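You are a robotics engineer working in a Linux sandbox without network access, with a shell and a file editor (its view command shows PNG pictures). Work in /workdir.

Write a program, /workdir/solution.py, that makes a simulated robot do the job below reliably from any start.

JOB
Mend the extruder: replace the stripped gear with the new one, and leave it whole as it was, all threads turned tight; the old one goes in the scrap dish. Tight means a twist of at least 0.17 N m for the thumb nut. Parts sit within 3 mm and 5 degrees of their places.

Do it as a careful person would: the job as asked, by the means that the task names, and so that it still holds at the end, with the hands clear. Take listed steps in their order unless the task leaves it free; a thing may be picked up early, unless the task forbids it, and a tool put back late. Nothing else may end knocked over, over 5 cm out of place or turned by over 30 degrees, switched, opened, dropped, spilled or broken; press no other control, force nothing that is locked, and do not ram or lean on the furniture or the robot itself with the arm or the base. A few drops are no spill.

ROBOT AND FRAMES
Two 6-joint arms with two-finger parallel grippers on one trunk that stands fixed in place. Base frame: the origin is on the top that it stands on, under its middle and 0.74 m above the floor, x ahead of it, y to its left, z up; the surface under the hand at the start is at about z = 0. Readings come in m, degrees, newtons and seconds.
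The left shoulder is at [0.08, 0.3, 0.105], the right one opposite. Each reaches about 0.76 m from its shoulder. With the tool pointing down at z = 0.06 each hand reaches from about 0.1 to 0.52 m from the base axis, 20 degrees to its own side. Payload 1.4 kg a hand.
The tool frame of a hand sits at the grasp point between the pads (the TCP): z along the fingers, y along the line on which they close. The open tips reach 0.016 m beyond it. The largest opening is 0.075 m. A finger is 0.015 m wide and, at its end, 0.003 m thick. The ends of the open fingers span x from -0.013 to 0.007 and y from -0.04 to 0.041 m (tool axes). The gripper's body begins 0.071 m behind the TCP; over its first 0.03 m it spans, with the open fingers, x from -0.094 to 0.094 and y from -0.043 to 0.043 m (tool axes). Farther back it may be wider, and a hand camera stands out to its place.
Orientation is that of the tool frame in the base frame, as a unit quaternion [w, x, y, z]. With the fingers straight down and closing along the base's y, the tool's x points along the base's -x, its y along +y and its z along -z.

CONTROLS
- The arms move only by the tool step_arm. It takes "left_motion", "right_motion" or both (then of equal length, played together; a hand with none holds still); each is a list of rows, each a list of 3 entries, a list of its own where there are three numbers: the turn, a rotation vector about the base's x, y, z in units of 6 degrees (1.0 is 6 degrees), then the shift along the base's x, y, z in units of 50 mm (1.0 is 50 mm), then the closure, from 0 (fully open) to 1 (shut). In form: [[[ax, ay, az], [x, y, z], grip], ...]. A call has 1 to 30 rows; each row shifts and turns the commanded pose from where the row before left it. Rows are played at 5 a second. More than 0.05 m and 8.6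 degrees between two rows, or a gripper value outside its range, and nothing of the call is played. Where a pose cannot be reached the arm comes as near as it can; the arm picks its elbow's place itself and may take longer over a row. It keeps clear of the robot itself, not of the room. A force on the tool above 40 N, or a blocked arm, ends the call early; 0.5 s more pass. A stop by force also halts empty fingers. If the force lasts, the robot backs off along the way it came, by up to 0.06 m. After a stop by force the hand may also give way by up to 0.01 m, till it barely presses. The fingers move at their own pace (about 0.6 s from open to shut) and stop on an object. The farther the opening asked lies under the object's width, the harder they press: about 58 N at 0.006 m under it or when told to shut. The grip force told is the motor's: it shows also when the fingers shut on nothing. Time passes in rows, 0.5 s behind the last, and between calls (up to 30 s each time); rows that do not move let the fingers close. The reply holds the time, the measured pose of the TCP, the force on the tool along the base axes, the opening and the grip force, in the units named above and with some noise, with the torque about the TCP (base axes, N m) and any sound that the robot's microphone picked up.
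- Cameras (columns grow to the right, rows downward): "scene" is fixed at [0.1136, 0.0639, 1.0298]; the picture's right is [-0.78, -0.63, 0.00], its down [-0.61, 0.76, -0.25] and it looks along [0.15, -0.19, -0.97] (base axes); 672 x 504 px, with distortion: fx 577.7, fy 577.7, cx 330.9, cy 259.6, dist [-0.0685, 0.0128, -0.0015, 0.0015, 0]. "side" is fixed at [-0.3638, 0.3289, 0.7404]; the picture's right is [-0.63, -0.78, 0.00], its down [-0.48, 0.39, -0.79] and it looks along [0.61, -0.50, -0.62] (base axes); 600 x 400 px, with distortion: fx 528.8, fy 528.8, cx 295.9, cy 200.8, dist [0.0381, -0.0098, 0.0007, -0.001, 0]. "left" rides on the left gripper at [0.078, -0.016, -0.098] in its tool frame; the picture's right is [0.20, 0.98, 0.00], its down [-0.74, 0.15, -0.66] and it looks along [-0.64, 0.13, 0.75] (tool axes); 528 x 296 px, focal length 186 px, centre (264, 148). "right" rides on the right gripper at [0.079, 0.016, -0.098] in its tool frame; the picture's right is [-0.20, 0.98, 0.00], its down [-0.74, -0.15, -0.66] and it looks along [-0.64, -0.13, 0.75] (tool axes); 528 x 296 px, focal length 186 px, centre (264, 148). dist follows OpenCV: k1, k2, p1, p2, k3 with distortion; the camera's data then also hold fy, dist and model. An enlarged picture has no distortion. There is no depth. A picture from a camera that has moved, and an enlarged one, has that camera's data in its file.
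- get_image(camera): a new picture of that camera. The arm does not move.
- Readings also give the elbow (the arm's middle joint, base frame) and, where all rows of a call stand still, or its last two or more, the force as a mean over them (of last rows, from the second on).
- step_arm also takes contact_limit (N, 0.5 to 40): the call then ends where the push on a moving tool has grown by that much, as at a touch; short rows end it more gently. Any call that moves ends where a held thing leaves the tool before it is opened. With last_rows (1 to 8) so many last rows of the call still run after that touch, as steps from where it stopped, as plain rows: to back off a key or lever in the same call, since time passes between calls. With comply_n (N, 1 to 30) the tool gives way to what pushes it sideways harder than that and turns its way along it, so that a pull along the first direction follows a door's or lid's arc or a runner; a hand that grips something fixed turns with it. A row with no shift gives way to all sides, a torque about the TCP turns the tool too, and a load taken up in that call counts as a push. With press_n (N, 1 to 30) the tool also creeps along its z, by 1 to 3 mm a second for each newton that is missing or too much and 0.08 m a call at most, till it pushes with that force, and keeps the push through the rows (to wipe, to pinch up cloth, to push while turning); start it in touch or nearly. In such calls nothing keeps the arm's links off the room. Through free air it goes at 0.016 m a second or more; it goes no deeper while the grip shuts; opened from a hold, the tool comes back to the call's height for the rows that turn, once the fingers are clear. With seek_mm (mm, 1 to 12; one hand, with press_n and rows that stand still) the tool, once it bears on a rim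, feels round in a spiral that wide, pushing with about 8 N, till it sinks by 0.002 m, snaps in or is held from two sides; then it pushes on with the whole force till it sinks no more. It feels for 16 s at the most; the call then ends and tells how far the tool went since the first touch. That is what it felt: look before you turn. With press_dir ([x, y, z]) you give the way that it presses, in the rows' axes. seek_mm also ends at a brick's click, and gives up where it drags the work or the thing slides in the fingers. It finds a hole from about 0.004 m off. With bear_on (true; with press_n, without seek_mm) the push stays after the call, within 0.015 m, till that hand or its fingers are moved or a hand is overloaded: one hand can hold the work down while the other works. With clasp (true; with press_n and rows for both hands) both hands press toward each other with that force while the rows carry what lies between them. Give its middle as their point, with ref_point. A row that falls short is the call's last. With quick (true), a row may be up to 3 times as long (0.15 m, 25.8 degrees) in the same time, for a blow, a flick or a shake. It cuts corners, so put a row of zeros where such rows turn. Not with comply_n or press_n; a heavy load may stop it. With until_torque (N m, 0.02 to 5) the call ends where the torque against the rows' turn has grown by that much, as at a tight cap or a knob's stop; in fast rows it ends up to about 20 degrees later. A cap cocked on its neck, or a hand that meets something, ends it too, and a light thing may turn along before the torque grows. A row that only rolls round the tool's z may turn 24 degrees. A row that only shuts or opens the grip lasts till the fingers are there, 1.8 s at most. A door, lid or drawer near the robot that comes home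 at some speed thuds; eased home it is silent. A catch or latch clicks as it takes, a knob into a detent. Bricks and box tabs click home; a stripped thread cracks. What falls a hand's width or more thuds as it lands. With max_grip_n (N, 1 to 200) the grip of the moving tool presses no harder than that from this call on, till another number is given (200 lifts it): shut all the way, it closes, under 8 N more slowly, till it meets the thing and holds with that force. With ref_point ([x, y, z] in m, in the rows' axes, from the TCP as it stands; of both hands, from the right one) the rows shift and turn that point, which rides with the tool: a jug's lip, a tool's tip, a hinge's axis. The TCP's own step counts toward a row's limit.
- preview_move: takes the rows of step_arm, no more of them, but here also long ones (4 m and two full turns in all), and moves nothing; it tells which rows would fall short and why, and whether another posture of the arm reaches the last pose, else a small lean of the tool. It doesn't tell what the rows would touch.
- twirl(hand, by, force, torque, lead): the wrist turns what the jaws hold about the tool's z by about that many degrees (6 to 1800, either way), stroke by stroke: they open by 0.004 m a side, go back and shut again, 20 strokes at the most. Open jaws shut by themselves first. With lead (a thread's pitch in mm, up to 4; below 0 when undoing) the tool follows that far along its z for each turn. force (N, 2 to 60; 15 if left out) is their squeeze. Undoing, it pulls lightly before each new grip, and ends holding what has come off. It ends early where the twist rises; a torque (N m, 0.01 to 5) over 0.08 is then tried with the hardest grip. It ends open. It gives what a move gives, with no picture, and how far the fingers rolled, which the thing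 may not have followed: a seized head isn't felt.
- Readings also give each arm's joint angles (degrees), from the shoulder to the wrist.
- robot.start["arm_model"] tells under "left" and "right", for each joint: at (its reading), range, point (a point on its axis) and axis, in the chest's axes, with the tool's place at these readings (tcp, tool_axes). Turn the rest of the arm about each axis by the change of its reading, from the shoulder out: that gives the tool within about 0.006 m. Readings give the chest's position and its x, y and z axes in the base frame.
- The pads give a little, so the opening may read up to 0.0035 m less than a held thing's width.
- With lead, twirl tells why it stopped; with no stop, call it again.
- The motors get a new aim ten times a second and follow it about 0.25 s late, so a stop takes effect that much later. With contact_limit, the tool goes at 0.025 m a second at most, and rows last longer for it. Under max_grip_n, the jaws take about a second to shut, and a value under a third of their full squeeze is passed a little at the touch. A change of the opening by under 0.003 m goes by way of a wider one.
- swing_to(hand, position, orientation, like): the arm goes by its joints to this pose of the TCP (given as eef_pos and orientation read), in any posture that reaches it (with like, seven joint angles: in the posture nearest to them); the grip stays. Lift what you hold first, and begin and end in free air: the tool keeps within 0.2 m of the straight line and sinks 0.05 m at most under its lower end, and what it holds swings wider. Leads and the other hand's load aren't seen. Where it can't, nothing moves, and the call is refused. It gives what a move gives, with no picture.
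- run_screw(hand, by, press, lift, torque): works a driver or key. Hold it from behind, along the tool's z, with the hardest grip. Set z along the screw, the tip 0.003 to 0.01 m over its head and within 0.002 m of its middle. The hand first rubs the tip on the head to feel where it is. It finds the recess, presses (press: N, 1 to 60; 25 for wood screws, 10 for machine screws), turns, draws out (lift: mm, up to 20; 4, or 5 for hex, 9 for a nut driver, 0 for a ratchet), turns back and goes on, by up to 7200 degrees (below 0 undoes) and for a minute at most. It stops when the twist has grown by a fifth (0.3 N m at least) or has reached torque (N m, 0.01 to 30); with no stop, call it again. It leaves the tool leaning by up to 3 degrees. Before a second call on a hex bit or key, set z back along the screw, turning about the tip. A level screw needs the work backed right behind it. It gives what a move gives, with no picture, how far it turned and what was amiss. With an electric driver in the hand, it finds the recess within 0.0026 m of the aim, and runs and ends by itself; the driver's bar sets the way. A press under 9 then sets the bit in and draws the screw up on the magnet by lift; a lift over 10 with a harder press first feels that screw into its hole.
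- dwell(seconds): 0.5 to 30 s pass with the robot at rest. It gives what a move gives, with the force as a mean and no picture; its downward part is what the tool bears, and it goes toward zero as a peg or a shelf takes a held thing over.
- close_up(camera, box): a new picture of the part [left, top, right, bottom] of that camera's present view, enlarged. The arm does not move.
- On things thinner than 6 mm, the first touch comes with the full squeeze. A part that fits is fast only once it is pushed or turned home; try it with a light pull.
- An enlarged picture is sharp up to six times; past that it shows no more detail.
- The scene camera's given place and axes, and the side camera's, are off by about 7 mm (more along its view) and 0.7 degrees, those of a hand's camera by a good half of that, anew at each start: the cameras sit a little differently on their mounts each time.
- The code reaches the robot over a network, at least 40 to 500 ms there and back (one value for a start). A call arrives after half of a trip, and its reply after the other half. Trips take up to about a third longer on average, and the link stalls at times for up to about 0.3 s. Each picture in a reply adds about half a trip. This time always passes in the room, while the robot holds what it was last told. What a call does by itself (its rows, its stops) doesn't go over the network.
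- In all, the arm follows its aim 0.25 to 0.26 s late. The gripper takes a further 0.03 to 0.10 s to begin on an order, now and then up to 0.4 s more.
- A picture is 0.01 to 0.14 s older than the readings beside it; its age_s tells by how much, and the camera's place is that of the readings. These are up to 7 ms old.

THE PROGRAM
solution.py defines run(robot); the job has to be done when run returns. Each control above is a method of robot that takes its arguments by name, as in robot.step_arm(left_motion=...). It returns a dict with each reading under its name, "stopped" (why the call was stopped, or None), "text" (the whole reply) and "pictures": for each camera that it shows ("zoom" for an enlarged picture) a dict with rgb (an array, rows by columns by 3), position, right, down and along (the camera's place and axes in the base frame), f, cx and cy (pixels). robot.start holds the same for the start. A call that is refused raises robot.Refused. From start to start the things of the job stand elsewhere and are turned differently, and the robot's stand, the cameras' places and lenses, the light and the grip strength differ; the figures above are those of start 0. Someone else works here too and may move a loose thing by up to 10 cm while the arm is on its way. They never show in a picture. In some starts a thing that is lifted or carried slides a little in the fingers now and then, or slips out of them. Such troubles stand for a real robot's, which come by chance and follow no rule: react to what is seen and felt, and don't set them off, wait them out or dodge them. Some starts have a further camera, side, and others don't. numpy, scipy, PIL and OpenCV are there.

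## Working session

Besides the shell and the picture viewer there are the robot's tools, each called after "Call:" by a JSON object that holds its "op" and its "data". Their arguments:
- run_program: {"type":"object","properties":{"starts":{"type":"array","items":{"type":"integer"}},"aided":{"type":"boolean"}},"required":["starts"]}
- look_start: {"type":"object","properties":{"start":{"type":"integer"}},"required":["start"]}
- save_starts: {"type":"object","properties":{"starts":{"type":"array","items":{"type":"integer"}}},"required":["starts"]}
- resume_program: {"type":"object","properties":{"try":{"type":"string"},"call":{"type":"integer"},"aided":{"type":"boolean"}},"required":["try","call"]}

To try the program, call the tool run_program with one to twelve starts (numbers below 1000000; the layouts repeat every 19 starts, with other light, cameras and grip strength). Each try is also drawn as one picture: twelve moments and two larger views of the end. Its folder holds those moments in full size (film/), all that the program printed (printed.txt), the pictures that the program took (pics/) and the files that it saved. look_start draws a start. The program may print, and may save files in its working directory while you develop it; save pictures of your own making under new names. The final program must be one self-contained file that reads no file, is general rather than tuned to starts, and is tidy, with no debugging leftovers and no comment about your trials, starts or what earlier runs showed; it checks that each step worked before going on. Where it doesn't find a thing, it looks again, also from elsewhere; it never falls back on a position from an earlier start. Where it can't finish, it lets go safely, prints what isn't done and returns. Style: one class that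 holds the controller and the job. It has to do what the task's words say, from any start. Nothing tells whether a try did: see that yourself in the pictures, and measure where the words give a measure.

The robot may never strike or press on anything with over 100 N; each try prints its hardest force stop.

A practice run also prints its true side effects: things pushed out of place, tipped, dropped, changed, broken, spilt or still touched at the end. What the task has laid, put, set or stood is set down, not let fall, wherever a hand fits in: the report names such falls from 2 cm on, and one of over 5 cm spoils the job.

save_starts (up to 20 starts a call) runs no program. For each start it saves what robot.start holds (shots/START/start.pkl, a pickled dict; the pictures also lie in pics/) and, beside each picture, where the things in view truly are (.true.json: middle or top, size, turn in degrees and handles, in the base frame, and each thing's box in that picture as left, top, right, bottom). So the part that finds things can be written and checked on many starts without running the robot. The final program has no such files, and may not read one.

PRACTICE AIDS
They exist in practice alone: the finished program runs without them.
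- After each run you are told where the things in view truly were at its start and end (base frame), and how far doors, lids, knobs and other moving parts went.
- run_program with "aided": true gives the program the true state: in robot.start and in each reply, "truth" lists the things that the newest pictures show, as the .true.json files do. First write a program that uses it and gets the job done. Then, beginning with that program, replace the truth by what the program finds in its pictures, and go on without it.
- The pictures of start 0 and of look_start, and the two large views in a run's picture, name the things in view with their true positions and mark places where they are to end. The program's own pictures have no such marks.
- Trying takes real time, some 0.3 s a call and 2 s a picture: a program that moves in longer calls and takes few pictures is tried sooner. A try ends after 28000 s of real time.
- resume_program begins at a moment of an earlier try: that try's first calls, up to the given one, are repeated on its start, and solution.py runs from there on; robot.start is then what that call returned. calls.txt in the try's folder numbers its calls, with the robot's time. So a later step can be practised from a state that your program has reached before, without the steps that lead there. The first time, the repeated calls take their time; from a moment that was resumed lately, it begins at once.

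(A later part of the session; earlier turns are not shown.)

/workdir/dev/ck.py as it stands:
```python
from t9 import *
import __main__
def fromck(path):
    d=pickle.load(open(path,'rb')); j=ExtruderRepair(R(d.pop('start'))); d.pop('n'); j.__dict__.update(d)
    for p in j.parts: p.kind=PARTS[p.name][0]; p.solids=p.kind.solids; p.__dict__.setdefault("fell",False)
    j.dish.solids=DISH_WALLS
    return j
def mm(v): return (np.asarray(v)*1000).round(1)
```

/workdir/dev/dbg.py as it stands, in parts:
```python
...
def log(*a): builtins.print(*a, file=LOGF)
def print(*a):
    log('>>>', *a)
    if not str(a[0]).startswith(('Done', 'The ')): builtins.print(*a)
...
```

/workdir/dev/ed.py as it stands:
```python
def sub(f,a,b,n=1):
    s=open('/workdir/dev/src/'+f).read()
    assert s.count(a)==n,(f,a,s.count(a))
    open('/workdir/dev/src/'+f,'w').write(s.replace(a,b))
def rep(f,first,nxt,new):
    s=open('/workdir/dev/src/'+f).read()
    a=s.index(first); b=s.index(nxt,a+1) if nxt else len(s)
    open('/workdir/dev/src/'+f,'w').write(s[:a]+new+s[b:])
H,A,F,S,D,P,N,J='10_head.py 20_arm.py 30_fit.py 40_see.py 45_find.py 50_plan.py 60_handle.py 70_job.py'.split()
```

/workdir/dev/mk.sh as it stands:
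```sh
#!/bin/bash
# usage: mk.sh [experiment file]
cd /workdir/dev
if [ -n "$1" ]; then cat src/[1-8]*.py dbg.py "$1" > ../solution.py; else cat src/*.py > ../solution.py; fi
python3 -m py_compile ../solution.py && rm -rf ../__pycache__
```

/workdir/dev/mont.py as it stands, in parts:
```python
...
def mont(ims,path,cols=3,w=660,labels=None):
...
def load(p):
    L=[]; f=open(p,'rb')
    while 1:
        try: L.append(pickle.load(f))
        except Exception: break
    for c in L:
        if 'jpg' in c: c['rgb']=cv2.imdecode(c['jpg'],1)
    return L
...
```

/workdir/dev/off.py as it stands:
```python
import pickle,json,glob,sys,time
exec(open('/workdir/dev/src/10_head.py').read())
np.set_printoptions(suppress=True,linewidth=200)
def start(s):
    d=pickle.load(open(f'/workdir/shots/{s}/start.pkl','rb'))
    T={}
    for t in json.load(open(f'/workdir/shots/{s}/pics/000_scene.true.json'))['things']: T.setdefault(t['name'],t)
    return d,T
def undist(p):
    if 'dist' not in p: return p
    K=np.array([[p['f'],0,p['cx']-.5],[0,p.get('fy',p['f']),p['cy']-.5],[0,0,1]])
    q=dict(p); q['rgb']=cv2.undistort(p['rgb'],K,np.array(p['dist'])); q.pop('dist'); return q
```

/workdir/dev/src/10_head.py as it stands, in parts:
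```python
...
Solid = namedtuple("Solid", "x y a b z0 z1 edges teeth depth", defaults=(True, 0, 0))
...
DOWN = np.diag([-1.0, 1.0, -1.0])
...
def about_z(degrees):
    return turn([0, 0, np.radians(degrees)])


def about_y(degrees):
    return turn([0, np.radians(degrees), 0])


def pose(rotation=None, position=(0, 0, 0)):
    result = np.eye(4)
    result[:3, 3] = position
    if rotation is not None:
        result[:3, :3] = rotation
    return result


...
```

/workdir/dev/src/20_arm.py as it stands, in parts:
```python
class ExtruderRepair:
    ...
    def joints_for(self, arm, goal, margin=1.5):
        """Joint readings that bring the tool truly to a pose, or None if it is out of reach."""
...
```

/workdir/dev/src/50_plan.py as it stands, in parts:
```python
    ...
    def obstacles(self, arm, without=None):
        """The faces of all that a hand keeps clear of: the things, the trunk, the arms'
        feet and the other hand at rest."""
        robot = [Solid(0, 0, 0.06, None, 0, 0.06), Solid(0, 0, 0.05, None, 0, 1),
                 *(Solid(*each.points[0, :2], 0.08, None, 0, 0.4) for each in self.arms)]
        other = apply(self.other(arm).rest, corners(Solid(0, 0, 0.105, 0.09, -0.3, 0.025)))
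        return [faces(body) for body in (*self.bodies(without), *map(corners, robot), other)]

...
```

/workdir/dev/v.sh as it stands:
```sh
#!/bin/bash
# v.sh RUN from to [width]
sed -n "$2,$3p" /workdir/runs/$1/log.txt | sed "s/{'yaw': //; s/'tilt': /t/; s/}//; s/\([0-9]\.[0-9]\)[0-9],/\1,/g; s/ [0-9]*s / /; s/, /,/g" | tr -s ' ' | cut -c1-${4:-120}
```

Call:
{"op": "resume_program", "data": {"try": "018_start16", "call": 153, "aided": true}}

```text
start 16: the program ran to its end; ended at 788 s after 345 calls; force stops 0; side effects: none; picture: runs/019_start16/film.png
truly, at the start (base frame, m): new gear middle [0.314, 0.117, 0.01], turned 17.0 degrees; extruder cover middle [0.185, 0.13, 0.087], turned -90.0 degrees; thumb nut middle [0.185, 0.186, 0.099], turned -90.0 degrees; thumb nut middle [0.185, 0.074, 0.099], turned -90.0 degrees; feed knob middle [0.185, 0.139, 0.103], turned -90.0 degrees; scrap top [0.102, 0.087, 0.004], turned -92.0 degrees; filament spool middle [0.565, -0.41, 0.033], turned 144.0 degrees; leaflet middle [0.503, 0.137, 0.133], turned -74.0 degrees; scrap dish middle [0.102, 0.087, 0.013], turned -92.0 degrees; stock carton middle [0.565, 0.65, 0.055], turned -95.0 degrees
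truly, at the end (base frame, m): new gear middle [0.217, 0.317, 0.01], turned 67.0 degrees; extruder cover middle [0.185, 0.13, 0.087], turned -90.0 degrees; thumb nut middle [0.332, 0.381, 0.007], turned -19.0 degrees; thumb nut middle [0.185, 0.074, 0.099], turned -90.0 degrees; feed knob middle [0.312, 0.205, 0.009], turned 110.0 degrees; scrap top [0.102, 0.087, 0.004], turned -92.0 degrees; scrap dish middle [0.102, 0.087, 0.013], turned -92.0 degrees; filament spool middle [0.565, -0.41, 0.033], turned 144.0 degrees; leaflet middle [0.503, 0.137, 0.133], turned -74.0 degrees
Trouble: the left hand has met something.
Trouble: the new gear slipped out of the fingers.
Trouble: no hand gets to the place for the new gear.
Trouble: no hand gets to the place for the new gear.
Trouble: no hand gets to the place for the new gear.
Trouble: no hand gets to the place for the new gear.
Trouble: no hand gets to the place for the new gear.
Trouble: no hand gets to the place for the new gear.
Trouble: no hand gets to the place for the new gear.
Traceback (most recent call last):
  File "solution.py", line 1921, in run
    tumble(j.new_gear, 2); log('=== tumbled'); j.attempt(restore, j.new_gear); log('=== gear')
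                                               ~~~~~~~~~^^^^^^^^^^^^^^^^^^^^^
  File "solution.py", line 1878, in attempt
    s.ckpt(f'{s.robot.n}'); return super().attempt(step, *parts)
                                   ~~~~~~~~~~~~~~~^^^^^^^^^^^^^^
  File "solution.py", line 1778, in attempt
    raise Trouble(failure)
<run_path>.Trouble: no hand gets to the place for the new gear
```

```bash
cd /workdir/dev; grep -n -E "===|>>>|TRUE|stand_up|sight_fallen|pick_up|set_down|held|find " ../runs/019_start16/log.txt | sed "s/{'yaw': //; s/'tilt': /t/; s/}//" | tr -s ' ' | cut -c1-130 | head -170
```

```text
4: TRUE new gear [314. 117. 10.] 17.0, t0
5: TRUE extruder cover [185. 130. 87.] -90.0, t0
6: TRUE thumb nut [341. 404. 7.] -106.0, t180
7: TRUE thumb nut# [185. 74. 99.] -90.0, t0
8: TRUE feed knob [312. 203. 9.] -100.0, t0
9: TRUE scrap [0 0 0] -92.0
10: TRUE leaflet [503. 137. 133.] -74.0, t0
11: TRUE filament spool [ 565. -410. 33.] 144.0, t0
12: TRUE stock carton [565. 650. 55.] -95.0, t0
13: TRUE scrap dish [102. 87. 13.] -92.0, t0
15:#154 0s stand_up left first thumb nut [345.3 399. 21. ] left
18:#156 253s sight_fallen left first thumb nut
45:#157 253s pick_up left first thumb nut [339.9 400.9 17.8]
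59: TRUE thumb nut [342. 405. 26.] -105.0, t180
67:#170 277s held [-0.1 -0.1 10. ] axis [39.7 0.3] at [348.5 402.6 29.8]
70:#171 277s set_down left [342.7 384.7 8.6]
72: TRUE thumb nut [330. 377. 23.] -40.0, t105
75:#173 285s held [ 0.1 -0.2 9.6] axis [40.5 0.4] at [339.5 380.1 22.7]
76: TRUE thumb nut [332. 377. 30.] -39.0, t105
78: TRUE thumb nut [332. 377. 33.] -39.0, t105
80: TRUE thumb nut [329. 375. 27.] -39.0, t105
82: TRUE thumb nut [331. 376. 21.] -39.0, t105
85: TRUE thumb nut [331. 376. 19.] -39.0, t105
87: TRUE thumb nut [331. 376. 17.] -39.0, t105
89: TRUE thumb nut [331. 376. 15.] -39.0, t105
91: TRUE thumb nut [331. 376. 14.] -39.0, t105
93: TRUE thumb nut [331. 375. 14.] -39.0, t105
95: TRUE thumb nut [330. 374. 14.] -38.0, t104
100: TRUE thumb nut [336. 375. 13.] -29.0, t90
103:#186 302s find first thumb nut
107:#188 302s stand_up left first thumb nut [348.3 375.4 21. ] left
111:#190 306s sight_fallen left first thumb nut
138:#191 306s pick_up left first thumb nut [338.3 364.8 17.8]
149: TRUE thumb nut [336. 375. 12.] -29.0, t90
151: TRUE thumb nut [336. 375. 30.] -29.0, t90
154:#201 326s held [-6.3 -0.1 16.4] axis [42.3 0.8] at [348. 380. 27.6]
157:#202 326s set_down left [343. 384.9 17.5]
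159: TRUE thumb nut [334. 386. 30.] -20.0, t17
162:#204 331s held [-8.1 0. 17.6] axis [45. 0.8] at [341.2 386. 18.2]
163: TRUE thumb nut [336. 385. 32.] -20.0, t16
165: TRUE thumb nut [333. 381. 23.] -20.0, t15
167: TRUE thumb nut [334. 381. 20.] -20.0, t15
170: TRUE thumb nut [334. 382. 19.] -20.0, t15
172: TRUE thumb nut [335. 382. 18.] -20.0, t15
174: TRUE thumb nut [335. 382. 15.] -20.0, t15
176: TRUE thumb nut [335. 382. 13.] -20.0, t15
178: TRUE thumb nut [335. 382. 11.] -20.0, t15
180: TRUE thumb nut [334. 382. 9.] -20.0, t15
182: TRUE thumb nut [334. 381. 9.] -20.0, t15
184: TRUE thumb nut [334. 380. 8.] -20.0, t14
189: TRUE thumb nut [333. 379. 8.] -19.0, t14
191: TRUE thumb nut [335. 381. 7.] -19.0, t0
194:#219 350s find first thumb nut
198:#221 350s stand_up left first thumb nut [339.9 378.5 21. ] left
201:#223 354s sight_fallen left first thumb nut
230:#225 354s pick_up left first thumb nut [341.4 379.5 17.6]
243: TRUE thumb nut [336. 381. 24.] -19.0, t0
245: TRUE thumb nut [336. 381. 25.] -19.0, t0
247:#236 372s held [-0.2 -0.1 19.2] axis [-0.2 -0.1] at [343.8 378.9 14.7]
250:#237 372s set_down left [339.8 379.8 19.2]
252: TRUE thumb nut [332. 381. 35.] -19.0, t0
255:#239 375s held [-0.2 -0. 19.1] axis [-0.2 -0.2] at [339.2 380. 24.7]
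256: TRUE thumb nut [332. 381. 31.] -19.0, t0
258: TRUE thumb nut [331. 381. 15.] -19.0, t0
261: TRUE thumb nut [331. 381. 12.] -19.0, t0
263: TRUE thumb nut [332. 381. 10.] -19.0, t0
265: TRUE thumb nut [332. 381. 9.] -19.0, t0
267: TRUE thumb nut [332. 381. 7.] -19.0, t0
276:=== nut
277:#250 388s pick_up left feed knob [317.1 206.1 17.8]
292: TRUE feed knob [314. 204. 9.] -100.0, t0
294: TRUE feed knob [313. 205. 28.] -100.0, t0
302:#266 412s held [12.9 -0.3 10.3] axis [-39.5 -0.2] at [320.9 205.2 20.3]
305: TRUE feed knob [313. 205. 29.] -100.0, t0
306:#267 412s set_down left [236.3 459. 17.1]
308: TRUE feed knob [222. 455. 37.] -55.0, t75
311:#269 421s held [13.3 -0.3 9.9] axis [-39.6 -0.2] at [220. 451.8 37.8]
312: TRUE feed knob [223. 457. 22.] -54.0, t75
315: TRUE feed knob [223. 457. 20.] -54.0, t75
317: TRUE feed knob [223. 457. 18.] -54.0, t75
319: TRUE feed knob [223. 457. 16.] -54.0, t75
321: TRUE feed knob [223. 457. 15.] -54.0, t75
327: TRUE feed knob [226. 458. 13.] -70.0, t90
330:#278 433s find feed knob
334:#281 436s sight_fallen left feed knob
349:#282 436s pick_up left feed knob [225.9 456.5 22.5]
360: TRUE feed knob [225. 458. 13.] -69.0, t90
362: TRUE feed knob [225. 459. 30.] -69.0, t90
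365:#292 452s held [ 5.7 -0. 5.1] axis [-50.5 0.1] at [222.9 458.4 31.4]
368:#293 452s set_down left [203. 442.1 19. ]
370: TRUE feed knob [196. 438. 33.] -105.0, t150
373:#295 457s held [5.6 0. 5.1] axis [-50.5 0. ] at [198.5 436. 40.9]
374: TRUE feed knob [194. 440. 32.] -105.0, t150
376: TRUE feed knob [195. 441. 19.] -105.0, t150
379: TRUE feed knob [195. 441. 17.] -105.0, t150
381: TRUE feed knob [195. 441. 16.] -105.0, t150
383: TRUE feed knob [194. 440. 14.] -105.0, t150
385: TRUE feed knob [194. 440. 13.] -105.0, t150
387: TRUE feed knob [193. 439. 13.] -106.0, t151
391: TRUE feed knob [192. 438. 14.] -106.0, t151
393: TRUE feed knob [194. 439. 9.] -108.0, t180
396:#305 470s find feed knob
398:=== tumbled
402:#307 470s stand_up left feed knob [199.7 441.2 18. ] left
405:#309 474s sight_fallen left feed knob
420:#310 474s pick_up left feed knob [204.5 444.8 19.5]
437: TRUE feed knob [192. 441. 9.] -109.0, t180
439: TRUE feed knob [196. 445. 22.] -109.0, t179
442:#326 499s held [2.5 0.3 4.5] axis [-32.4 -0. ] at [201. 444.8 30.9]
445:#327 499s set_down left [194.2 439.8 13.3]
447: TRUE feed knob [190. 438. 33.] -111.0, t105
450:#329 505s held [ 3.7 -0. 2.4] axis [-31.8 0. ] at [186. 436.1 32.9]
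451: TRUE feed knob [190. 438. 32.] -111.0, t105
453:>>> Trouble: the left hand has met something.
456: TRUE feed knob [199. 441. 38.] -112.0, t102
459:#332 509s find feed knob
460: TRUE feed knob [199. 442. 38.] -112.0, t102
462: TRUE feed knob [200. 442. 39.] -112.0, t102
465: TRUE feed knob [258. 358. 151.] -131.0, t146
468:#336 518s stand_up left feed knob [318.2 432.7 18. ] left
470: TRUE feed knob [477. 554. 13.] 40.0, t90
473:#338 522s find feed knob
475:#339 522s stand_up left feed knob [484.9 555.9 18. ] left
477: TRUE stock carton [607. 661. 54.] -80.0, t0
480:#341 528s sight_fallen left feed knob
495:#342 528s pick_up left feed knob [480.9 557.2 19.5]
498: TRUE stock carton [607. 661. 55.] -80.0, t0
509: TRUE feed knob [478. 554. 12.] 41.0, t90
511: TRUE feed knob [478. 555. 30.] 41.0, t90
514:#354 549s held [-4.8 -0. 13.9] axis [41. 0.2] at [489.2 549.9 30.2]
517:#355 549s set_down left [299.1 444.6 14.6]
519: TRUE feed knob [296. 436. 34.] 130.0, t14
522:#357 561s held [-5.1 0. 14.3] axis [41.3 0.3] at [301.5 437.7 25.1]
523: TRUE feed knob [295. 438. 32.] 130.0, t13
525: TRUE feed knob [294. 441. 18.] 131.0, t14
528: TRUE feed knob [294. 441. 17.] 131.0, t14
530: TRUE feed knob [295. 442. 15.] 131.0, t14
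532: TRUE feed knob [294. 441. 13.] 131.0, t14
534: TRUE feed knob [294. 441. 12.] 131.0, t14
537: TRUE feed knob [294. 440. 11.] 132.0, t13
542: TRUE feed knob [293. 439. 9.] 134.0, t0
545:#368 575s find feed knob
549:#370 575s stand_up left feed knob [298.6 438.4 18. ] left
552:#372 583s sight_fallen left feed knob
569:#374 583s pick_up left feed knob [300.3 439.4 19.1]
582: TRUE feed knob [293. 439. 26.] 134.0, t0
585:#385 601s held [ 1. 0. 17.2] axis [-0.5 0.1] at [301.5 437.4 18.8]
588:#386 601s set_down left [320.4 199.2 17.2]
590: TRUE feed knob [311. 204. 32.] 110.0, t1
593:#388 608s held [ 1.1 0. 17.2] axis [-0.6 0.1] at [318.6 200.1 23.8]
594: TRUE feed knob [313. 204. 14.] 110.0, t1
597: TRUE feed knob [313. 204. 13.] 110.0, t1
599: TRUE feed knob [312. 204. 11.] 110.0, t1
601: TRUE feed knob [312. 205. 9.] 110.0, t1
610:=== knob
611:#397 619s pick_up left new gear [323.1 123.3 17.8]
623: TRUE new gear [313. 117. 10.] 17.0, t0
625: TRUE new gear [314. 117. 28.] 17.0, t0
628:#408 633s held [ 7.3 -0.2 16.7] axis [-39.1 0.2] at [323.2 117. 18.6]
631: TRUE new gear [313. 117. 28.] 17.0, t0
633:#409 633s set_down left [223.4 463.1 12.2]
635: TRUE new gear [216. 460. 38.] 133.0, t71
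636: TRUE new gear [215. 458. 24.] 133.0, t74
639:#412 643s held [ 7.3 -0.2 16.6] axis [-39.3 0.2] at [213.1 450.1 25.3]
640: TRUE new gear [216. 462. 33.] 132.0, t74
642: TRUE new gear [211. 459. 25.] 132.0, t75
644: TRUE new gear [214. 461. 24.] 132.0, t75
647: TRUE new gear [213. 461. 23.] 132.0, t75
649: TRUE new gear [214. 461. 21.] 132.0, t75
651: TRUE new gear [213. 460. 20.] 132.0, t76
```

View /workdir/runs/019_start16/film.png

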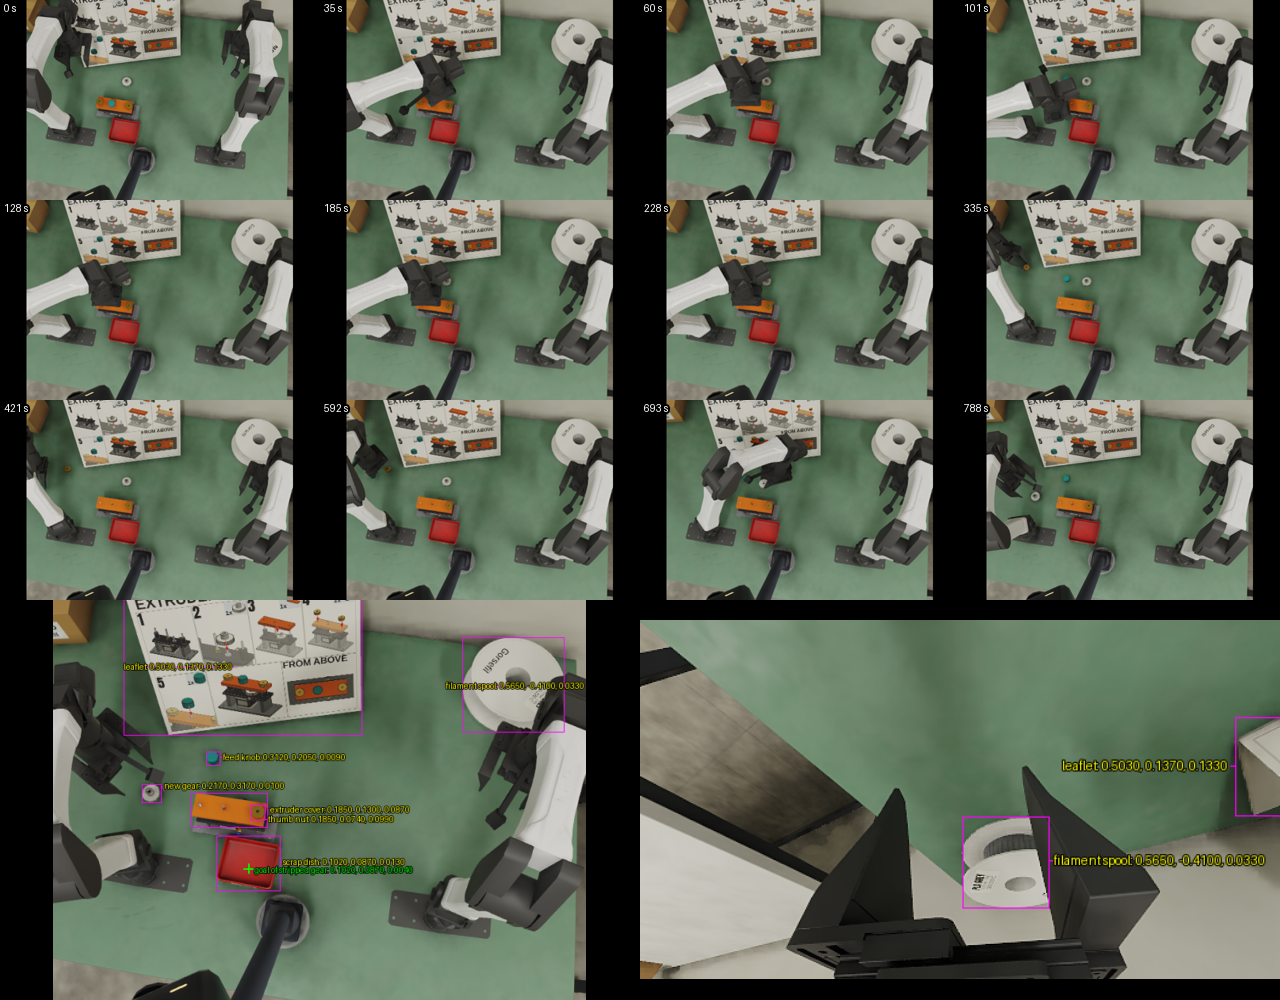

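```bash
cd /workdir/dev; ./v.sh 019_start16 420 515 170
```

```text
#310 pick_up left feed knob [204.5 444.8 19.5]
#310 reach_round left feed knob [204.5 444.8 19.5]
#310 go_round left [204.5 444.8 39.5]
#311 . l9 [204.7 443.4 42.2] y44 t32.1 F [-0.1,0.0,0.55] Tz 0.01 w 0.0413 0 
#312 fit[151] n2 sh0.94 e176 [ 2.1 -0.8 3. ] [-0.2 -0.3 0.7] 0.2s
#313 . l1 [203.6 440.6 37.2] y42 t32.2 F [-0.0,0.2,0.32] Tz 0.01 w 0.0413 0 
#314 . l1 [204. 441.2 37.1] y42 t32.1 F [0.0,0.0,-0.79] Tz 0.05 w 0.0413 0 
#315 . l1 [204.4 442.3 37.5] y42 t31.8 F [0.3,0.6,-1.14] Tz -0.02 w 0.0413 0 
#316 . l1 [203.6 443.1 38.6] y42 t31.5 F [1.4,0.8,-0.83] Tz 0.05 w 0.0413 0 
#317 fit[152] n2 sh0.93 e184 [-0.9 1.7 0.2] [ 0.2 0. -0.1] 0.2s
#318 . l2 [200.7 442. 21.8] y42 t32.2 F [0.1,-0.7,0.8] Tz 0.04 w 0.0413 0 
#319 . l1 [201.2 442.6 20. ] y42 t32.4 F [-0.6,-1.2,1.54] Tz 0.0 w 0.0413 0 
#320 . l1 [201.6 443. 20. ] y42 t32.7 F [-1.2,-2.1,1.65] Tz -0.01 w 0.0413 0 
#321 fit[153] n2 sh0.88 e182 [-0.2 -0.4 0.4] [ 0.1 -0.1 -0.1] 0.2s
#322 . l1 [201.5 442.8 20.3] y42 t32.8 F [-0.3,-0.8,2.65] Tz 0.0 w 0.0413 0 
#323 . l1 [201.7 443. 20.4] y42 t33.1 F [-1.9,-2.5,1.53] Tz 0.0 w 0.0413 0 
#323 take_hold left feed knob
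 TRUE feed knob [192. 441. 9.] -109.0,t180
#324 . l0 [201.2 443.9 20.1] y42 t33.3 F [-2.1,-1.2,1.91] Tz 0.01 w 0.0238 60 
 TRUE feed knob [196. 445. 22.] -109.0,t179
#325 . l3 [204.6 447.7 33.1] y42 t32.1 F [0.3,0.3,-1.14] Tz 0.05 w 0.0238 60 
#326 fit[154] n2 sh0.97 e112 [ 0.1 0.3 -0.5] [-0.1 -1.3 0.7] 0.2s
#326 held [2.5 0.3 4.5] axis [-32.4 -0. ] at [201. 444.8 30.9]
#326 park left left
#326 look_round
#327 set_down left [194.2 439.8 13.3]
#327 go_round left [194.2 439.8 33.3]
 TRUE feed knob [190. 438. 33.] -111.0,t105
#328 . l17 [187.4 436.1 37.5] y2 t40.8 F [2.2,1.4,24.41] Tz 0.04 w 0.0238 60 
#329 fit[155] n2 sh0.95 e124 [-0.2 -0.3 -2.4] [-0.1 0.7 -0.1] 0.2s
#329 held [ 3.7 -0. 2.4] axis [-31.8 0. ] at [186. 436.1 32.9]
 TRUE feed knob [190. 438. 32.] -111.0,t105
#330 . l1 [187.3 435.9 36.3] y2 t40.7 F [0.8,-1.3,32.51] Tz 0.2 w 0.0238 60 
>>> Trouble: the left hand has met something.
#330 back_off feed knob
#331 . l1 [187.3 435.9 36.3] y2 t40.7 F [3.5,-1.3,34.49] Tz 0.15 w 0.0238 60 
 TRUE feed knob [199. 441. 38.] -112.0,t102
#332 . l2 [197.4 442.2 46. ] y-2 t44.3 F [0.5,-0.7,-0.38] Tz 0.01 w 0.0238 60 
#332 fetch feed knob 
#332 find feed knob
 TRUE feed knob [199. 442. 38.] -112.0,t102
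#333 locate[156] 0.54 (array([301.9,451.7]),102)
 TRUE feed knob [200. 442. 39.] -112.0,t102
#334 locate[157] 0.00 None
#334 go_round left [262.7 354.5 160. ]
 TRUE feed knob [258. 358. 151.] -131.0,t146
#335 . l27 [265.1 356.7 161.7] y14 t0.7 F [0.0,0.1,-1.11] Tz -0.01 w 0.0238 60 
#336 locate[158] 0.76 (array([318.2,432.7]),71)
#336 stand_up left feed knob [318.2 432.7 18. ] left
#336 go_round left [318.2 432.7 53. ]
 TRUE feed knob [477. 554. 13.] 40.0,t90
#337 . l7 [317.8 432.3 55.5] y53 t0.1 F [0.1,0.4,0.8] Tz 0.02 w 0.0749 0 {'heard': 'thud'
#338 locate[159] 0.00 None
#338 find feed knob
#339 locate[160] 0.64 (array([484.9,555.9]),-136)
#339 stand_up left feed knob [484.9 555.9 18. ] left
#339 go_round left [484.9 555.9 53. ]
 TRUE stock carton [607. 661. 54.] -80.0,t0
#340 . l17 [483.6 560.3 62.2] y-45 t5.7 F [-7.1,-0.7,10.54] Tz 0.0 w 0.0745 0 
#341 locate[161] 0.87 (array([487.6,550. ]),128)
#341 sight_fallen left feed knob
#342 fit[162] n2 sh0.31 e167 [ 9.6 -2.1 1.1] [ 0.2 0.1 -8.2] 0.4s
#342 fit[163] n2 sh0.57 e134 [-0.8 -2.2 4.3] [ 3.7 1.3 -1.9] 0.3s
#342 fit[164] n2 sh0.59 e132 [-0.5 0.7 3.6] [29.8 0.1 7.1] 0.2s
#342 fit[165] n2 sh0.43 e142 [-0.1 -5.4 2.2] [-17.8 -0.1 -3.9] 0.3s
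#342 fit[166] n2 sh0.41 e140 [-0.8 -4.9 -3.6] [ 8.2 -0. 0.1] 0.4s
#342 fit[167] n2 sh0.29 e137 [ -0.4 -4.8 -12.9] [-7.3 0.3 -1.6] 0.4s
#342 fit[168] n2 sh0.73 e193 [-1. -1.6 1.5] [-23.1 0.2 1.9] 0.4s
#342 fit[169] n2 sh0.73 e183 [0.8 3.2 1.1] [ 5.7 0.7 -0.2] 0.4s
#342 fit[170] n2 sh0.49 e191 [0.6 8. 3.3] [34.8 -0.4 3.3] 0.4s
#342 fit[171] n2 sh0.31 e95 [ -0.4 -2.8 -10.3] [-16.5 0.2 2.8] 0.4s
#342 fit[172] n2 sh0.30 e125 [-0.6 0. 6.5] [-7.7 -0.1 -1. ] 0.3s
#342 fit[173] n2 sh0.26 e158 [-0.4 -4.7 2.6] [-16.8 0.1 2. ] 0.3s
#342 fit[174] n2 sh0.49 e141 [-2.2 -4.9 4.6] [-17.1 0. -8.7] 0.3s
#342 fit[175] n2 sh0.39 e116 [-2.8 -3.6 0.1] [-0. 0.1 -6.3] 0.3s
#342 pick_up left feed knob [480.9 557.2 19.5]
#342 reach_round left feed knob [480.9 557.2 19.5]
#342 go_round left [480.9 557.2 59.5]
 TRUE stock carton [607. 661. 55.] -80.0,t0
#343 . l12 [480.4 553.1 48.9] y-53 t42.9 F [-0.1,0.2,0.42] Tz 0.01 w 0.0417 0 
#344 fit[176] n2 sh0.84 e234 [-0.5 0. 1.6] [-0.7 -0.2 -0.4] 0.4s
#345 . l2 [479.1 557.3 34.3] y-51 t43.0 F [2.9,3.0,-0.06] Tz -0.03 w 0.0417 0 
#346 . l1 [481.9 559.5 41.3] y-50 t43.0 F [-0.8,-1.2,-0.77] Tz -0.02 w 0.0417 0 
#347 . l1 [479.7 557.2 39.3] y-50 t43.1 F [2.7,3.0,-0.15] Tz 0.0 w 0.0417 0 
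#348 fit[177] n2 sh0.82 e169 [-1.5 -0.7 1.8] [-0.3 -0.1 -0.5] 0.4s
#349 . l2 [480. 558.6 22.5] y-50 t43.1 F [2.2,2.2,0.36] Tz -0.03 w 0.0417 0 
#350 . l1 [479.6 558.3 20.1] y-50 t43.1 F [2.1,2.5,0.14] Tz -0.01 w 0.0417 0 
#351 fit[178] n2 sh0.75 e198 [-0.1 -0.2 0.4] [ 0.3 -0.1 -0.1] 0.4s
#351 take_hold left feed knob
 TRUE feed knob [478. 554. 12.] 41.0,t90
#352 . l0 [480. 558.1 19.4] y-50 t43.1 F [1.9,2.7,0.65] Tz -0.01 w 0.0234 60 
 TRUE feed knob [478. 555. 30.] 41.0,t90
#353 . l3 [480.4 559.1 37.5] y-50 t43.2 F [0.6,0.0,-1.05] Tz -0.04 w 0.0234 60 
#354 fit[179] n2 sh0.84 e259 [-0.3 0. 0.7] [-0. -1.2 -2.2] 0.4s
#354 held [-4.8 -0. 13.9] axis [41. 0.2] at [489.2 549.9 30.2]
#354 park left left
```

```bash
cd /workdir/dev; ./v.sh 019_start16 652 800 150 | grep -v "fit\[" | head -120
```

```text
#418 . l1 [222.6 462.5 31.1] y40 t32.9 F [0.3,0.5,1.74] Tz 0.0 w 0.0347 60 
 TRUE new gear [212. 460. 20.] 132.0,t76
#419 . l1 [221.7 462. 30.7] y40 t33.3 F [0.2,0.5,3.32] Tz -0.01 w 0.0347 60 
 TRUE new gear [211. 459. 20.] 132.0,t76
#420 . l1 [220.8 461.1 30.5] y40 t33.8 F [0.6,0.5,4.91] Tz 0.04 w 0.0347 60 
 TRUE new gear [210. 457. 20.] 131.0,t77
#421 . l1 [219.3 459.8 30.3] y40 t34.3 F [0.8,0.9,5.48] Tz -0.01 w 0.0347 60 
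#421 lower -> True
#421 let_go left
#422 . l1 [219.1 460.3 31.1] y40 t34.5 F [-1.4,-1.9,0.78] Tz 0.01 w 0.0347 60 
 TRUE new gear [235. 477. 10.] 108.0,t180
#423 . l0 [218.7 460.2 31. ] y40 t34.5 F [-0.6,-0.7,0.14] Tz 0.03 w 0.0507 0 
#424 . l4 [218.9 460.3 58.6] y40 t34.5 F [0.5,0.1,-1.09] Tz -0.01 w 0.0507 0 
#424 find new gear
#425 locate[210] 0.97 (array([241.9,480.9]),-5)
#425 go_round left [241.9 480.9 62. ]
#426 . l6 [239.1 482. 64. ] y50 t1.0 F [1.4,1.3,0.37] Tz -0.04 w 0.0749 0 
#427 sight_fallen left new gear
#428 pick_up left new gear [243.1 479.6 27.4]
#428 reach_round left new gear [243.1 479.6 27.4]
#428 go_round left [243.1 479.6 47.4]
#429 . l4 [244.1 480. 48.5] y52 t15.9 F [0.2,-0.1,0.38] Tz -0.05 w 0.0526 0 
#431 . l1 [242.6 478.7 46.5] y52 t16.5 F [-0.5,-0.8,0.2] Tz 0.0 w 0.0526 0 
#433 . l2 [243.1 477.5 29.2] y52 t17.3 F [-0.2,0.0,0.5] Tz -0.04 w 0.0526 0 
#434 . l1 [243.1 477.6 28.7] y52 t17.3 F [-0.1,-0.0,0.75] Tz -0.04 w 0.0526 0 
#435 take_hold left new gear
#436 . l0 [242.7 477.8 28.3] y52 t17.3 F [-0.3,-0.3,2.41] Tz -0.02 w 0.0347 60 
 TRUE new gear [236. 479. 25.] 108.0,t180
#437 . l3 [244.3 478.9 43.9] y52 t17.2 F [0.1,0.3,-1.53] Tz -0.05 w 0.0347 60 
#438 held [ 0.4 -0.2 6.2] axis [-16.9 0.6] at [242.9 476.5 38.1]
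#438 park left left
#438 look_round
#439 set_down left [301.3 118.2 19.3]
#439 go_round left [301.3 118.2 39.3]
 TRUE new gear [294. 123. 27.] -3.0,t178
 TRUE new gear [294. 122. 26.] -3.0,t178
#441 . l30 [301. 118.3 44.5] y-59 t17.0 F [-0.4,-0.2,0.13] Tz 0.05 w 0.0347 60 
#442 held [ 0.4 -0.2 6.2] axis [-16.9 0.8] at [300.5 120.4 38.5]
 TRUE new gear [294. 123. 12.] -4.0,t179
#443 . l2 [301.8 118.4 31.2] y-60 t17.4 F [-0.2,0.0,0.42] Tz 0.02 w 0.0347 60 
#443 lower left 0.0205
 TRUE new gear [295. 123. 10.] -4.0,t179
#444 . l1 [301.8 118.6 28.9] y-60 t17.3 F [-0.2,-0.1,0.94] Tz 0.02 w 0.0347 60 
 TRUE new gear [294. 123. 10.] -4.0,t179
#445 . l1 [301.1 118.9 28.7] y-60 t17.5 F [1.4,-1.8,6.37] Tz 0.07 w 0.0347 60 
#445 lower -> True
#445 let_go left
 TRUE new gear [294. 124. 10.] -4.0,t179
#446 . l1 [300.9 119.7 29.1] y-60 t17.6 F [1.4,-2.1,5.41] Tz 0.02 w 0.0347 59 
#447 . l0 [301.3 119. 27.9] y-60 t17.7 F [-0.7,0.6,1.73] Tz 0.01 w 0.0507 0 
#448 . l4 [302.1 118.9 53.5] y-60 t17.9 F [0.1,-0.3,-0.92] Tz 0.02 w 0.0507 0 
#448 find new gear
 TRUE stripped gear [185. 115. 69.] -90.0,t0
#449 locate[242] 0.90 (array([304.2,118.3]),115)
=== tumbled
CKPT 449
#449 fetch new gear 
#449 look_round
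#450 locate[243] 0.74 (array([309. ,126.4]),-15)
#450 stand_up left new gear [309. 126.4 27. ] left
#450 go_round left [309. 126.4 62. ]
#451 . l5 [307.9 127.6 62.9] y-41 t0.4 F [1.5,-1.0,0.06] Tz 0.01 w 0.0749 0 
#452 locate[244] 0.75 (array([311.1,113.9]),-2)
#452 sight_fallen left new gear
#453 pick_up left new gear [303.1 127.4 25.3]
#453 reach_round left new gear [303.1 127.4 25.3]
#453 go_round left [303.1 127.4 70.3]
#454 . l12 [303.1 128.1 70.3] y-99 t42.8 F [1.6,-0.9,0.19] Tz 0.04 w 0.0526 0 
#456 . l3 [304.4 128.9 46.1] y-100 t42.9 F [0.1,-0.3,0.84] Tz 0.01 w 0.0526 0 
#458 . l3 [304.4 132.6 24.4] y-100 t42.9 F [-0.5,-0.2,0.25] Tz 0.03 w 0.0526 0 
#459 . l1 [304.8 131.3 24. ] y-100 t43.0 F [-1.3,0.0,-0.12] Tz 0.01 w 0.0526 0 
#461 . l1 [305.6 130.1 24.8] y-100 t43.0 F [-0.1,0.1,0.25] Tz 0.0 w 0.0526 0 
#461 take_hold left new gear
 TRUE new gear [296. 124. 10.] -4.0,t180
#462 . l0 [305.4 129.7 24.8] y-100 t43.0 F [0.4,0.4,0.01] Tz -0.01 w 0.0347 60 
 TRUE new gear [297. 122. 29.] -4.0,t179
#463 . l3 [306.9 128.1 44.3] y-100 t43.0 F [0.6,0.1,-1.25] Tz -0.04 w 0.0347 60 
#464 held [-4.4 -0.2 7. ] axis [38.8 -0.4] at [306.5 120.8 41.6]
#464 park left left
#464 look_round
#465 locate[275] 0.00 None
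#465 set_down left [180.8 446.4 13.6]
#465 go_round left [180.8 446.4 33.6]
 TRUE new gear [217. 317. 10.] 67.0,t0
#466 . l35 [256.7 387.6 90.4] y26 t24.3 F [2.5,2.0,0.7] Tz -0.02 w 0.0 46 stopped in row 24 (left hand): the held thing left the tool; the commanded p
>>> Trouble: the new gear slipped out of the fingers.
#466 back_off new gear
#467 . l1 [256.8 388.5 89.9] y25 t24.2 F [0.7,0.6,0.1] Tz -0.01 w 0.0 46 
```

```bash
cd /workdir/dev; cat > /tmp/a.py <<'E'
import sys; sys.path.insert(0,'/workdir/dev')
from ck import *
j=fromck('/workdir/runs/019_start16/ck_449.pkl'); a=j.worker
print(np.degrees(a.limits).round(0).tolist(), np.degrees(a.errors[:6]).round(1), a.points.round(3).tolist())
for p,y,l in (((.1873,.436,.0363),2,40.7),((.1942,.4398,.0333),2,43),((.1974,.4422,.046),-2,44.3),((.2013,.4428,.02),42,32.8),((.2013,.4428,.02),42,-32.8)):
    T=pose(about_z(y)@about_y(-l)@DOWN,p); q=j.joints_for(a,T,-5); print(p,y,l,None if q is None else np.degrees(q).round(1))
E
cat t9.py | head -30; python3 /tmp/a.py; sed -n 170,180p ../runs/019_start16/calls.txt | cut -c1-200; ls ../runs/019_start16 ../runs/019_start16/film
```

```text
from off import *
src=''.join(open(f).read() for f in sorted(glob.glob('src/[2-8]*.py'))); exec(src)
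class R:
    def __init__(s,d): s.start=d
    def close_up(s,camera,box):
        p=undist(s.start['pictures'][camera]); k=672/(box[2]-box[0]); q=dict(p)
        q['rgb']=cv2.resize(p['rgb'][box[1]:box[3],box[0]:box[2]],None,fx=k,fy=k,interpolation=cv2.INTER_CUBIC); q['f']=p['f']*k; q['cx']=(p['cx']-box[0])*k; q['cy']=(p['cy']-box[1])*k
        return {'pictures':{'zoom':q}}
class J(ExtruderRepair):
    def locate(s,*a):
        r=super().locate(*a); s.sc.append(round(float(r[1]),2)); return r
if __name__=='__main__':
  for n in range(19):
    d,T=start(n); t=time.time(); j=J(R(d)); j.sc=[]; p=j.scene_picture(); j.find_fixtures(p)
    ok=j.extruder is not None and j.measure_extruder()
    j.spot(p,j.dish); j.spot(p,j.new_gear)
    def e(w,name,mod=360): return None if w is None else (*((w[:2,3]-T[name]['centre'][:2])*1000).round().astype(int).tolist(),round((heading(w)-T[name]['yaw']+mod/2)%mod-mod/2))
    print(n,j.sc,ok,'L',e(j.easel,'leaflet'),'E',e(j.extruder,'extruder cover'),'D',e(j.dish.pose,'scrap dish',180),'G',e(j.new_gear.pose,'new gear',1),round(time.time()-t,1))
[[-148.0, 173.0], [-88.0, 118.0], [2.0, 175.0], [-88.0, 88.0], [2.0, 178.0], [-118.0, 118.0]] [-0.1  0.4 -0.2  0.8 -0.3  6.1] [[0.06, 0.3, 0.064], [0.08, 0.3, 0.105], [0.098, 0.3, 0.368], [0.351, 0.299, 0.37], [0.391, 0.298, 0.296], [0.351, 0.298, 0.261]]
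(0.1873, 0.436, 0.0363) 2 40.7 [-72.4 -34.6 152.3  45.   52.3 -70.8]
(0.1942, 0.4398, 0.0333) 2 43 [-72.5 -33.3 153.3  41.5  50.2 -70.1]
(0.1974, 0.4422, 0.046) -2 44.3 [-73.5 -30.6 149.3  46.4  47.6 -76.1]
(0.2013, 0.4428, 0.02) 42 32.8 [-49.  -39.3 157.7  27.8  86.6 -12. ]
(0.2013, 0.4428, 0.02) 42 -32.8 [-45.   28.2 108.6  74.9  92.1  -8.6]
170 277.7 s close_up
171 279.7 s close_up
172 285.2 s step_arm
173 285.3 s close_up
174 287.1 s step_arm
175 288.2 s step_arm
176 289.6 s step_arm
177 290.8 s step_arm
178 292.0 s step_arm
179 293.1 s step_arm
180 294.3 s step_arm
../runs/019_start16:
calls.txt
ck_153.pkl
ck_306.pkl
ck_449.pkl
film
film.png
log.pkl
log.txt
pics
printed.txt
solution.py

../runs/019_start16/film:
00_0s.png
01_35s.png
02_60s.png
03_101s.png
04_128s.png
05_185s.png
06_228s.png
07_335s.png
08_421s.png
09_592s.png
10_693s.png
11_788s.png
```

```bash
cd /workdir/dev; ls ../shots/16/pics ../shots/0/pics; python3 - <<'E'
import cv2,glob,numpy as np
a=[cv2.imread(f) for f in [*glob.glob('/workdir/shots/0/pics/*scene.png'),*glob.glob('/workdir/shots/0/pics/*side.png')]]
import sys; sys.path.insert(0,'.')
from mont import *
L=load('/workdir/runs/019_start16/log.pkl')
mont(a+[L[156]['rgb'][:,:,::-1],L[157]['rgb'][:,:,::-1]],'/tmp/m1.png',2,860)
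E
```

```text
../shots/0/pics:
000_left.json
000_left.png
000_left.true.json
000_right.json
000_right.png
000_right.true.json
000_scene.json
000_scene.png
000_scene.true.json
000_side.json
000_side.png
000_side.true.json

../shots/16/pics:
000_left.json
000_left.png
000_left.true.json
000_right.json
000_right.png
000_right.true.json
000_scene.json
000_scene.png
000_scene.true.json
000_side.json
000_side.png
000_side.true.json
```

View /tmp/m1.png

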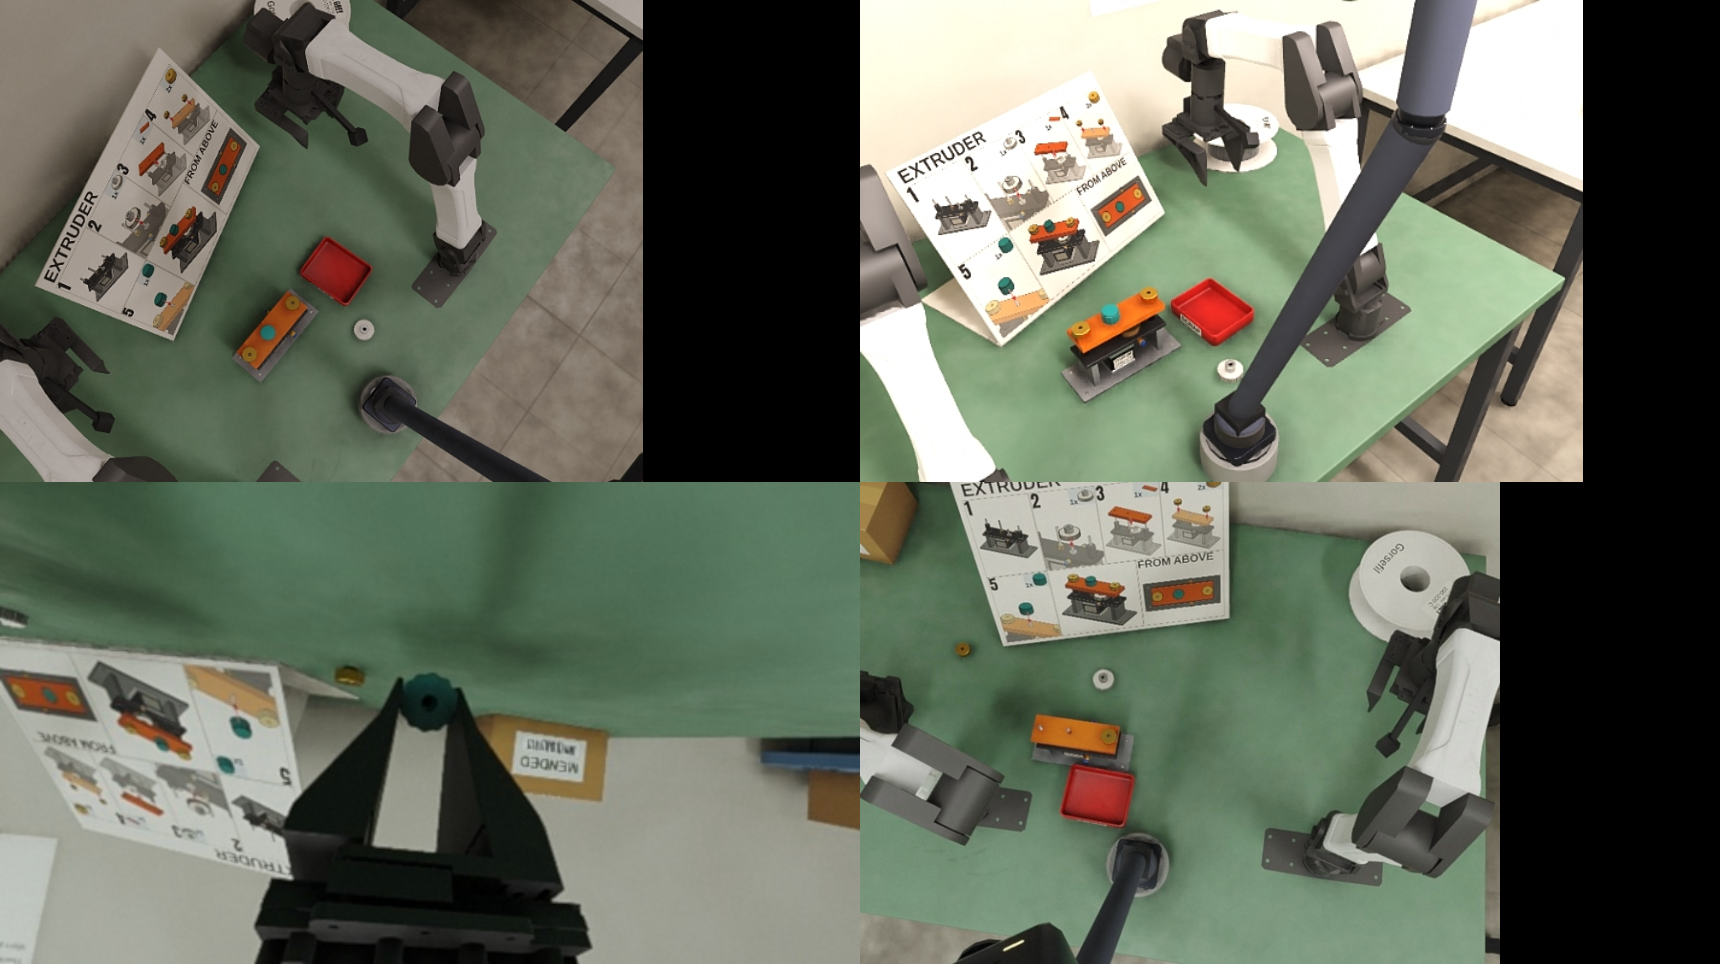

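```bash
cd /workdir/dev; cp -r src src_old3; python3 - <<'E'
from ed import *
sub(P,"""        robot = [Solid(0, 0, 0.06, None, 0, 0.06), Solid(0, 0, 0.05, None, 0, 1),
                 *(Solid(*each.points[0, :2], 0.08, None, 0, 0.4) for each in self.arms)]
""","""        robot = [Solid(0, 0, 0.06, None, 0, 0.06), Solid(0, 0, 0.05, None, 0, 1)]
        for x, y, _ in (each.points[0] for each in self.arms):
            robot += [Solid(x, y, 0.08, None, 0, 0.4), Solid(x, y, 0.04, 0.105, 0, 0.035)]
""")
sub(P,"""the things, the trunk, the arms'
        feet and the other hand at rest.""","""the things, the trunk, the arms'
        feet with their plates, and the other hand at rest.""")
E
export OMP_NUM_THREADS=1 OPENBLAS_NUM_THREADS=1; (timeout 560 python3 dry.py 0 5 7 11 15 16 17 > /tmp/d1.txt 2>&1 &) ; timeout 560 python3 dry.py 1 3 4 6 8 10 12 > /tmp/d2.txt 2>&1; sleep 15; cat /tmp/d1.txt /tmp/d2.txt | cut -c1-330
```

```text
0 [] 689s calls328 cpu42 room6 ['sw170', 'sw170'] l:feed@[8, 12] l:first@[26, 30] l:second@[34, 30] l:cover@[24, 20] l:stripped@[22, -13]
5 [] 754s calls349 cpu92 room5 ['sw170', 'sw170'] l:feed@[22, 18] l:first@[8, 12] l:second@[36, 42] l:cover@[24, 34] l:stripped@[14, -2] r:stripped@[20, -23]
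7 [] 691s calls328 cpu44 room6 ['sw170', 'sw170'] l:feed@[24, 40] view0.68 view0.69 l:first@[32, 40] l:second@[14, 2] l:cover@[26, 30] l:stripped@[23, -6]
11 [] 739s calls349 cpu50 room6 ['sw170', 'sw170'] l:feed@[8, 12] l:first@[26, 30] l:second@[34, 30] l:cover@[24, 20] l:stripped@[31, -9] r:new@[14, -10]
15 [] 707s calls328 cpu53 room6 ['sw170', 'sw170'] l:feed@[20, 18] l:first@[34, 40] l:second@[20, 42] l:cover@[24, 30] l:stripped@[13, -10]
16 [] 764s calls389 cpu103 room6 ['sw70', 'sw170'] l:feed@[30, 20] l:first@[20, 42] l:second@[28, 4] l:cover@[26, 34] l:stripped@[10, 9]
1 [] 690s calls328 cpu50 room6 ['sw170', 'sw170'] l:feed@[34, 20] view0.68 view0.69 l:first@[14, 0] l:second@[24, 40] l:cover@[26, 30] l:stripped@[24, -15]
3 [] 744s calls349 cpu69 room6 ['sw170', 'sw170'] l:feed@[8, 12] l:first@[24, 30] l:second@[24, 38] l:cover@[22, 20] l:stripped@[14, -2] r:stripped@[25, -27]
4 [] 734s calls349 cpu70 room6 ['sw170', 'sw170'] l:feed@[8, 12] l:first@[26, 30] l:second@[34, 30] l:cover@[24, 20] l:stripped@[14, -2] r:stripped@[19, -22]
6 [] 701s calls328 cpu40 room6 ['sw170', 'sw170'] l:feed@[20, 42] view0.68 view0.69 l:first@[26, -2] l:second@[38, 42] l:cover@[26, 36] l:stripped@[16, -11]
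8 [] 691s calls328 cpu42 room6 ['sw170', 'sw170'] l:feed@[14, 0] view0.68 l:first@[24, 40] l:second@[32, 40] l:cover@[26, 30] l:stripped@[24, -15]
10 [] 739s calls349 cpu69 room6 ['sw170', 'sw170'] l:feed@[8, 12] l:first@[24, 30] l:second@[32, 30] l:cover@[24, 20] l:stripped@[14, -2] r:stripped@[25, -27]
12 [] 686s calls328 cpu39 room6 ['sw170', 'sw170'] l:feed@[34, 20] view0.68 view0.69 l:first@[24, 40] l:second@[32, 40] l:cover@[26, 30] l:stripped@[14, -7]
```

```bash
cd /workdir/dev; export OMP_NUM_THREADS=1 OPENBLAS_NUM_THREADS=1; (timeout 560 python3 dry.py 17 2 9 > /tmp/d1.txt 2>&1 &) ; timeout 560 python3 dry.py 13 14 18 > /tmp/d2.txt 2>&1; sleep 60; cat /tmp/d1.txt /tmp/d2.txt | cut -c1-330; cat full.py; ./mk.sh full.py
```

```text
17 [] 683s calls328 cpu54 room6 ['sw170', 'sw170'] l:feed@[34, 40] l:first@[20, 42] l:second@[18, 0] l:cover@[24, 30] l:stripped@[10, 9]
2 [] 696s calls328 cpu46 room6 ['sw170', 'sw170'] l:feed@[20, -2] view0.68 view0.69 l:first@[20, 42] l:second@[28, -4] l:cover@[26, 36] l:stripped@[24, -15]
9 [] 732s calls349 cpu63 room6 ['sw170', 'sw170'] l:feed@[8, 12] view0.69 l:first@[24, 34] l:second@[32, 34] l:cover@[26, 24] l:stripped@[14, 0] r:stripped@[24, -22]

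13 [] 694s calls328 cpu56 room6 ['sw170', 'sw170'] l:feed@[8, 12] l:first@[24, 30] l:second@[32, 30] l:cover@[24, 20] l:stripped@[16, -10]
14 [] 694s calls328 cpu49 room6 ['sw170', 'sw170'] l:feed@[14, 0] view0.68 view0.69 l:first@[20, 42] l:second@[34, 42] l:cover@[26, 32] l:stripped@[24, -15]
18 [] 758s calls349 cpu69 room6 ['sw170', 'sw170'] l:feed@[36, 30] l:first@[34, 40] l:second@[20, 42] l:cover@[24, 30] l:stripped@[14, -8] r:stripped@[19, -22]
def run(robot):
    try: Dev(robot).run()
    except Exception:
        log(traceback.format_exc()); builtins.print(traceback.format_exc()[-600:])
```

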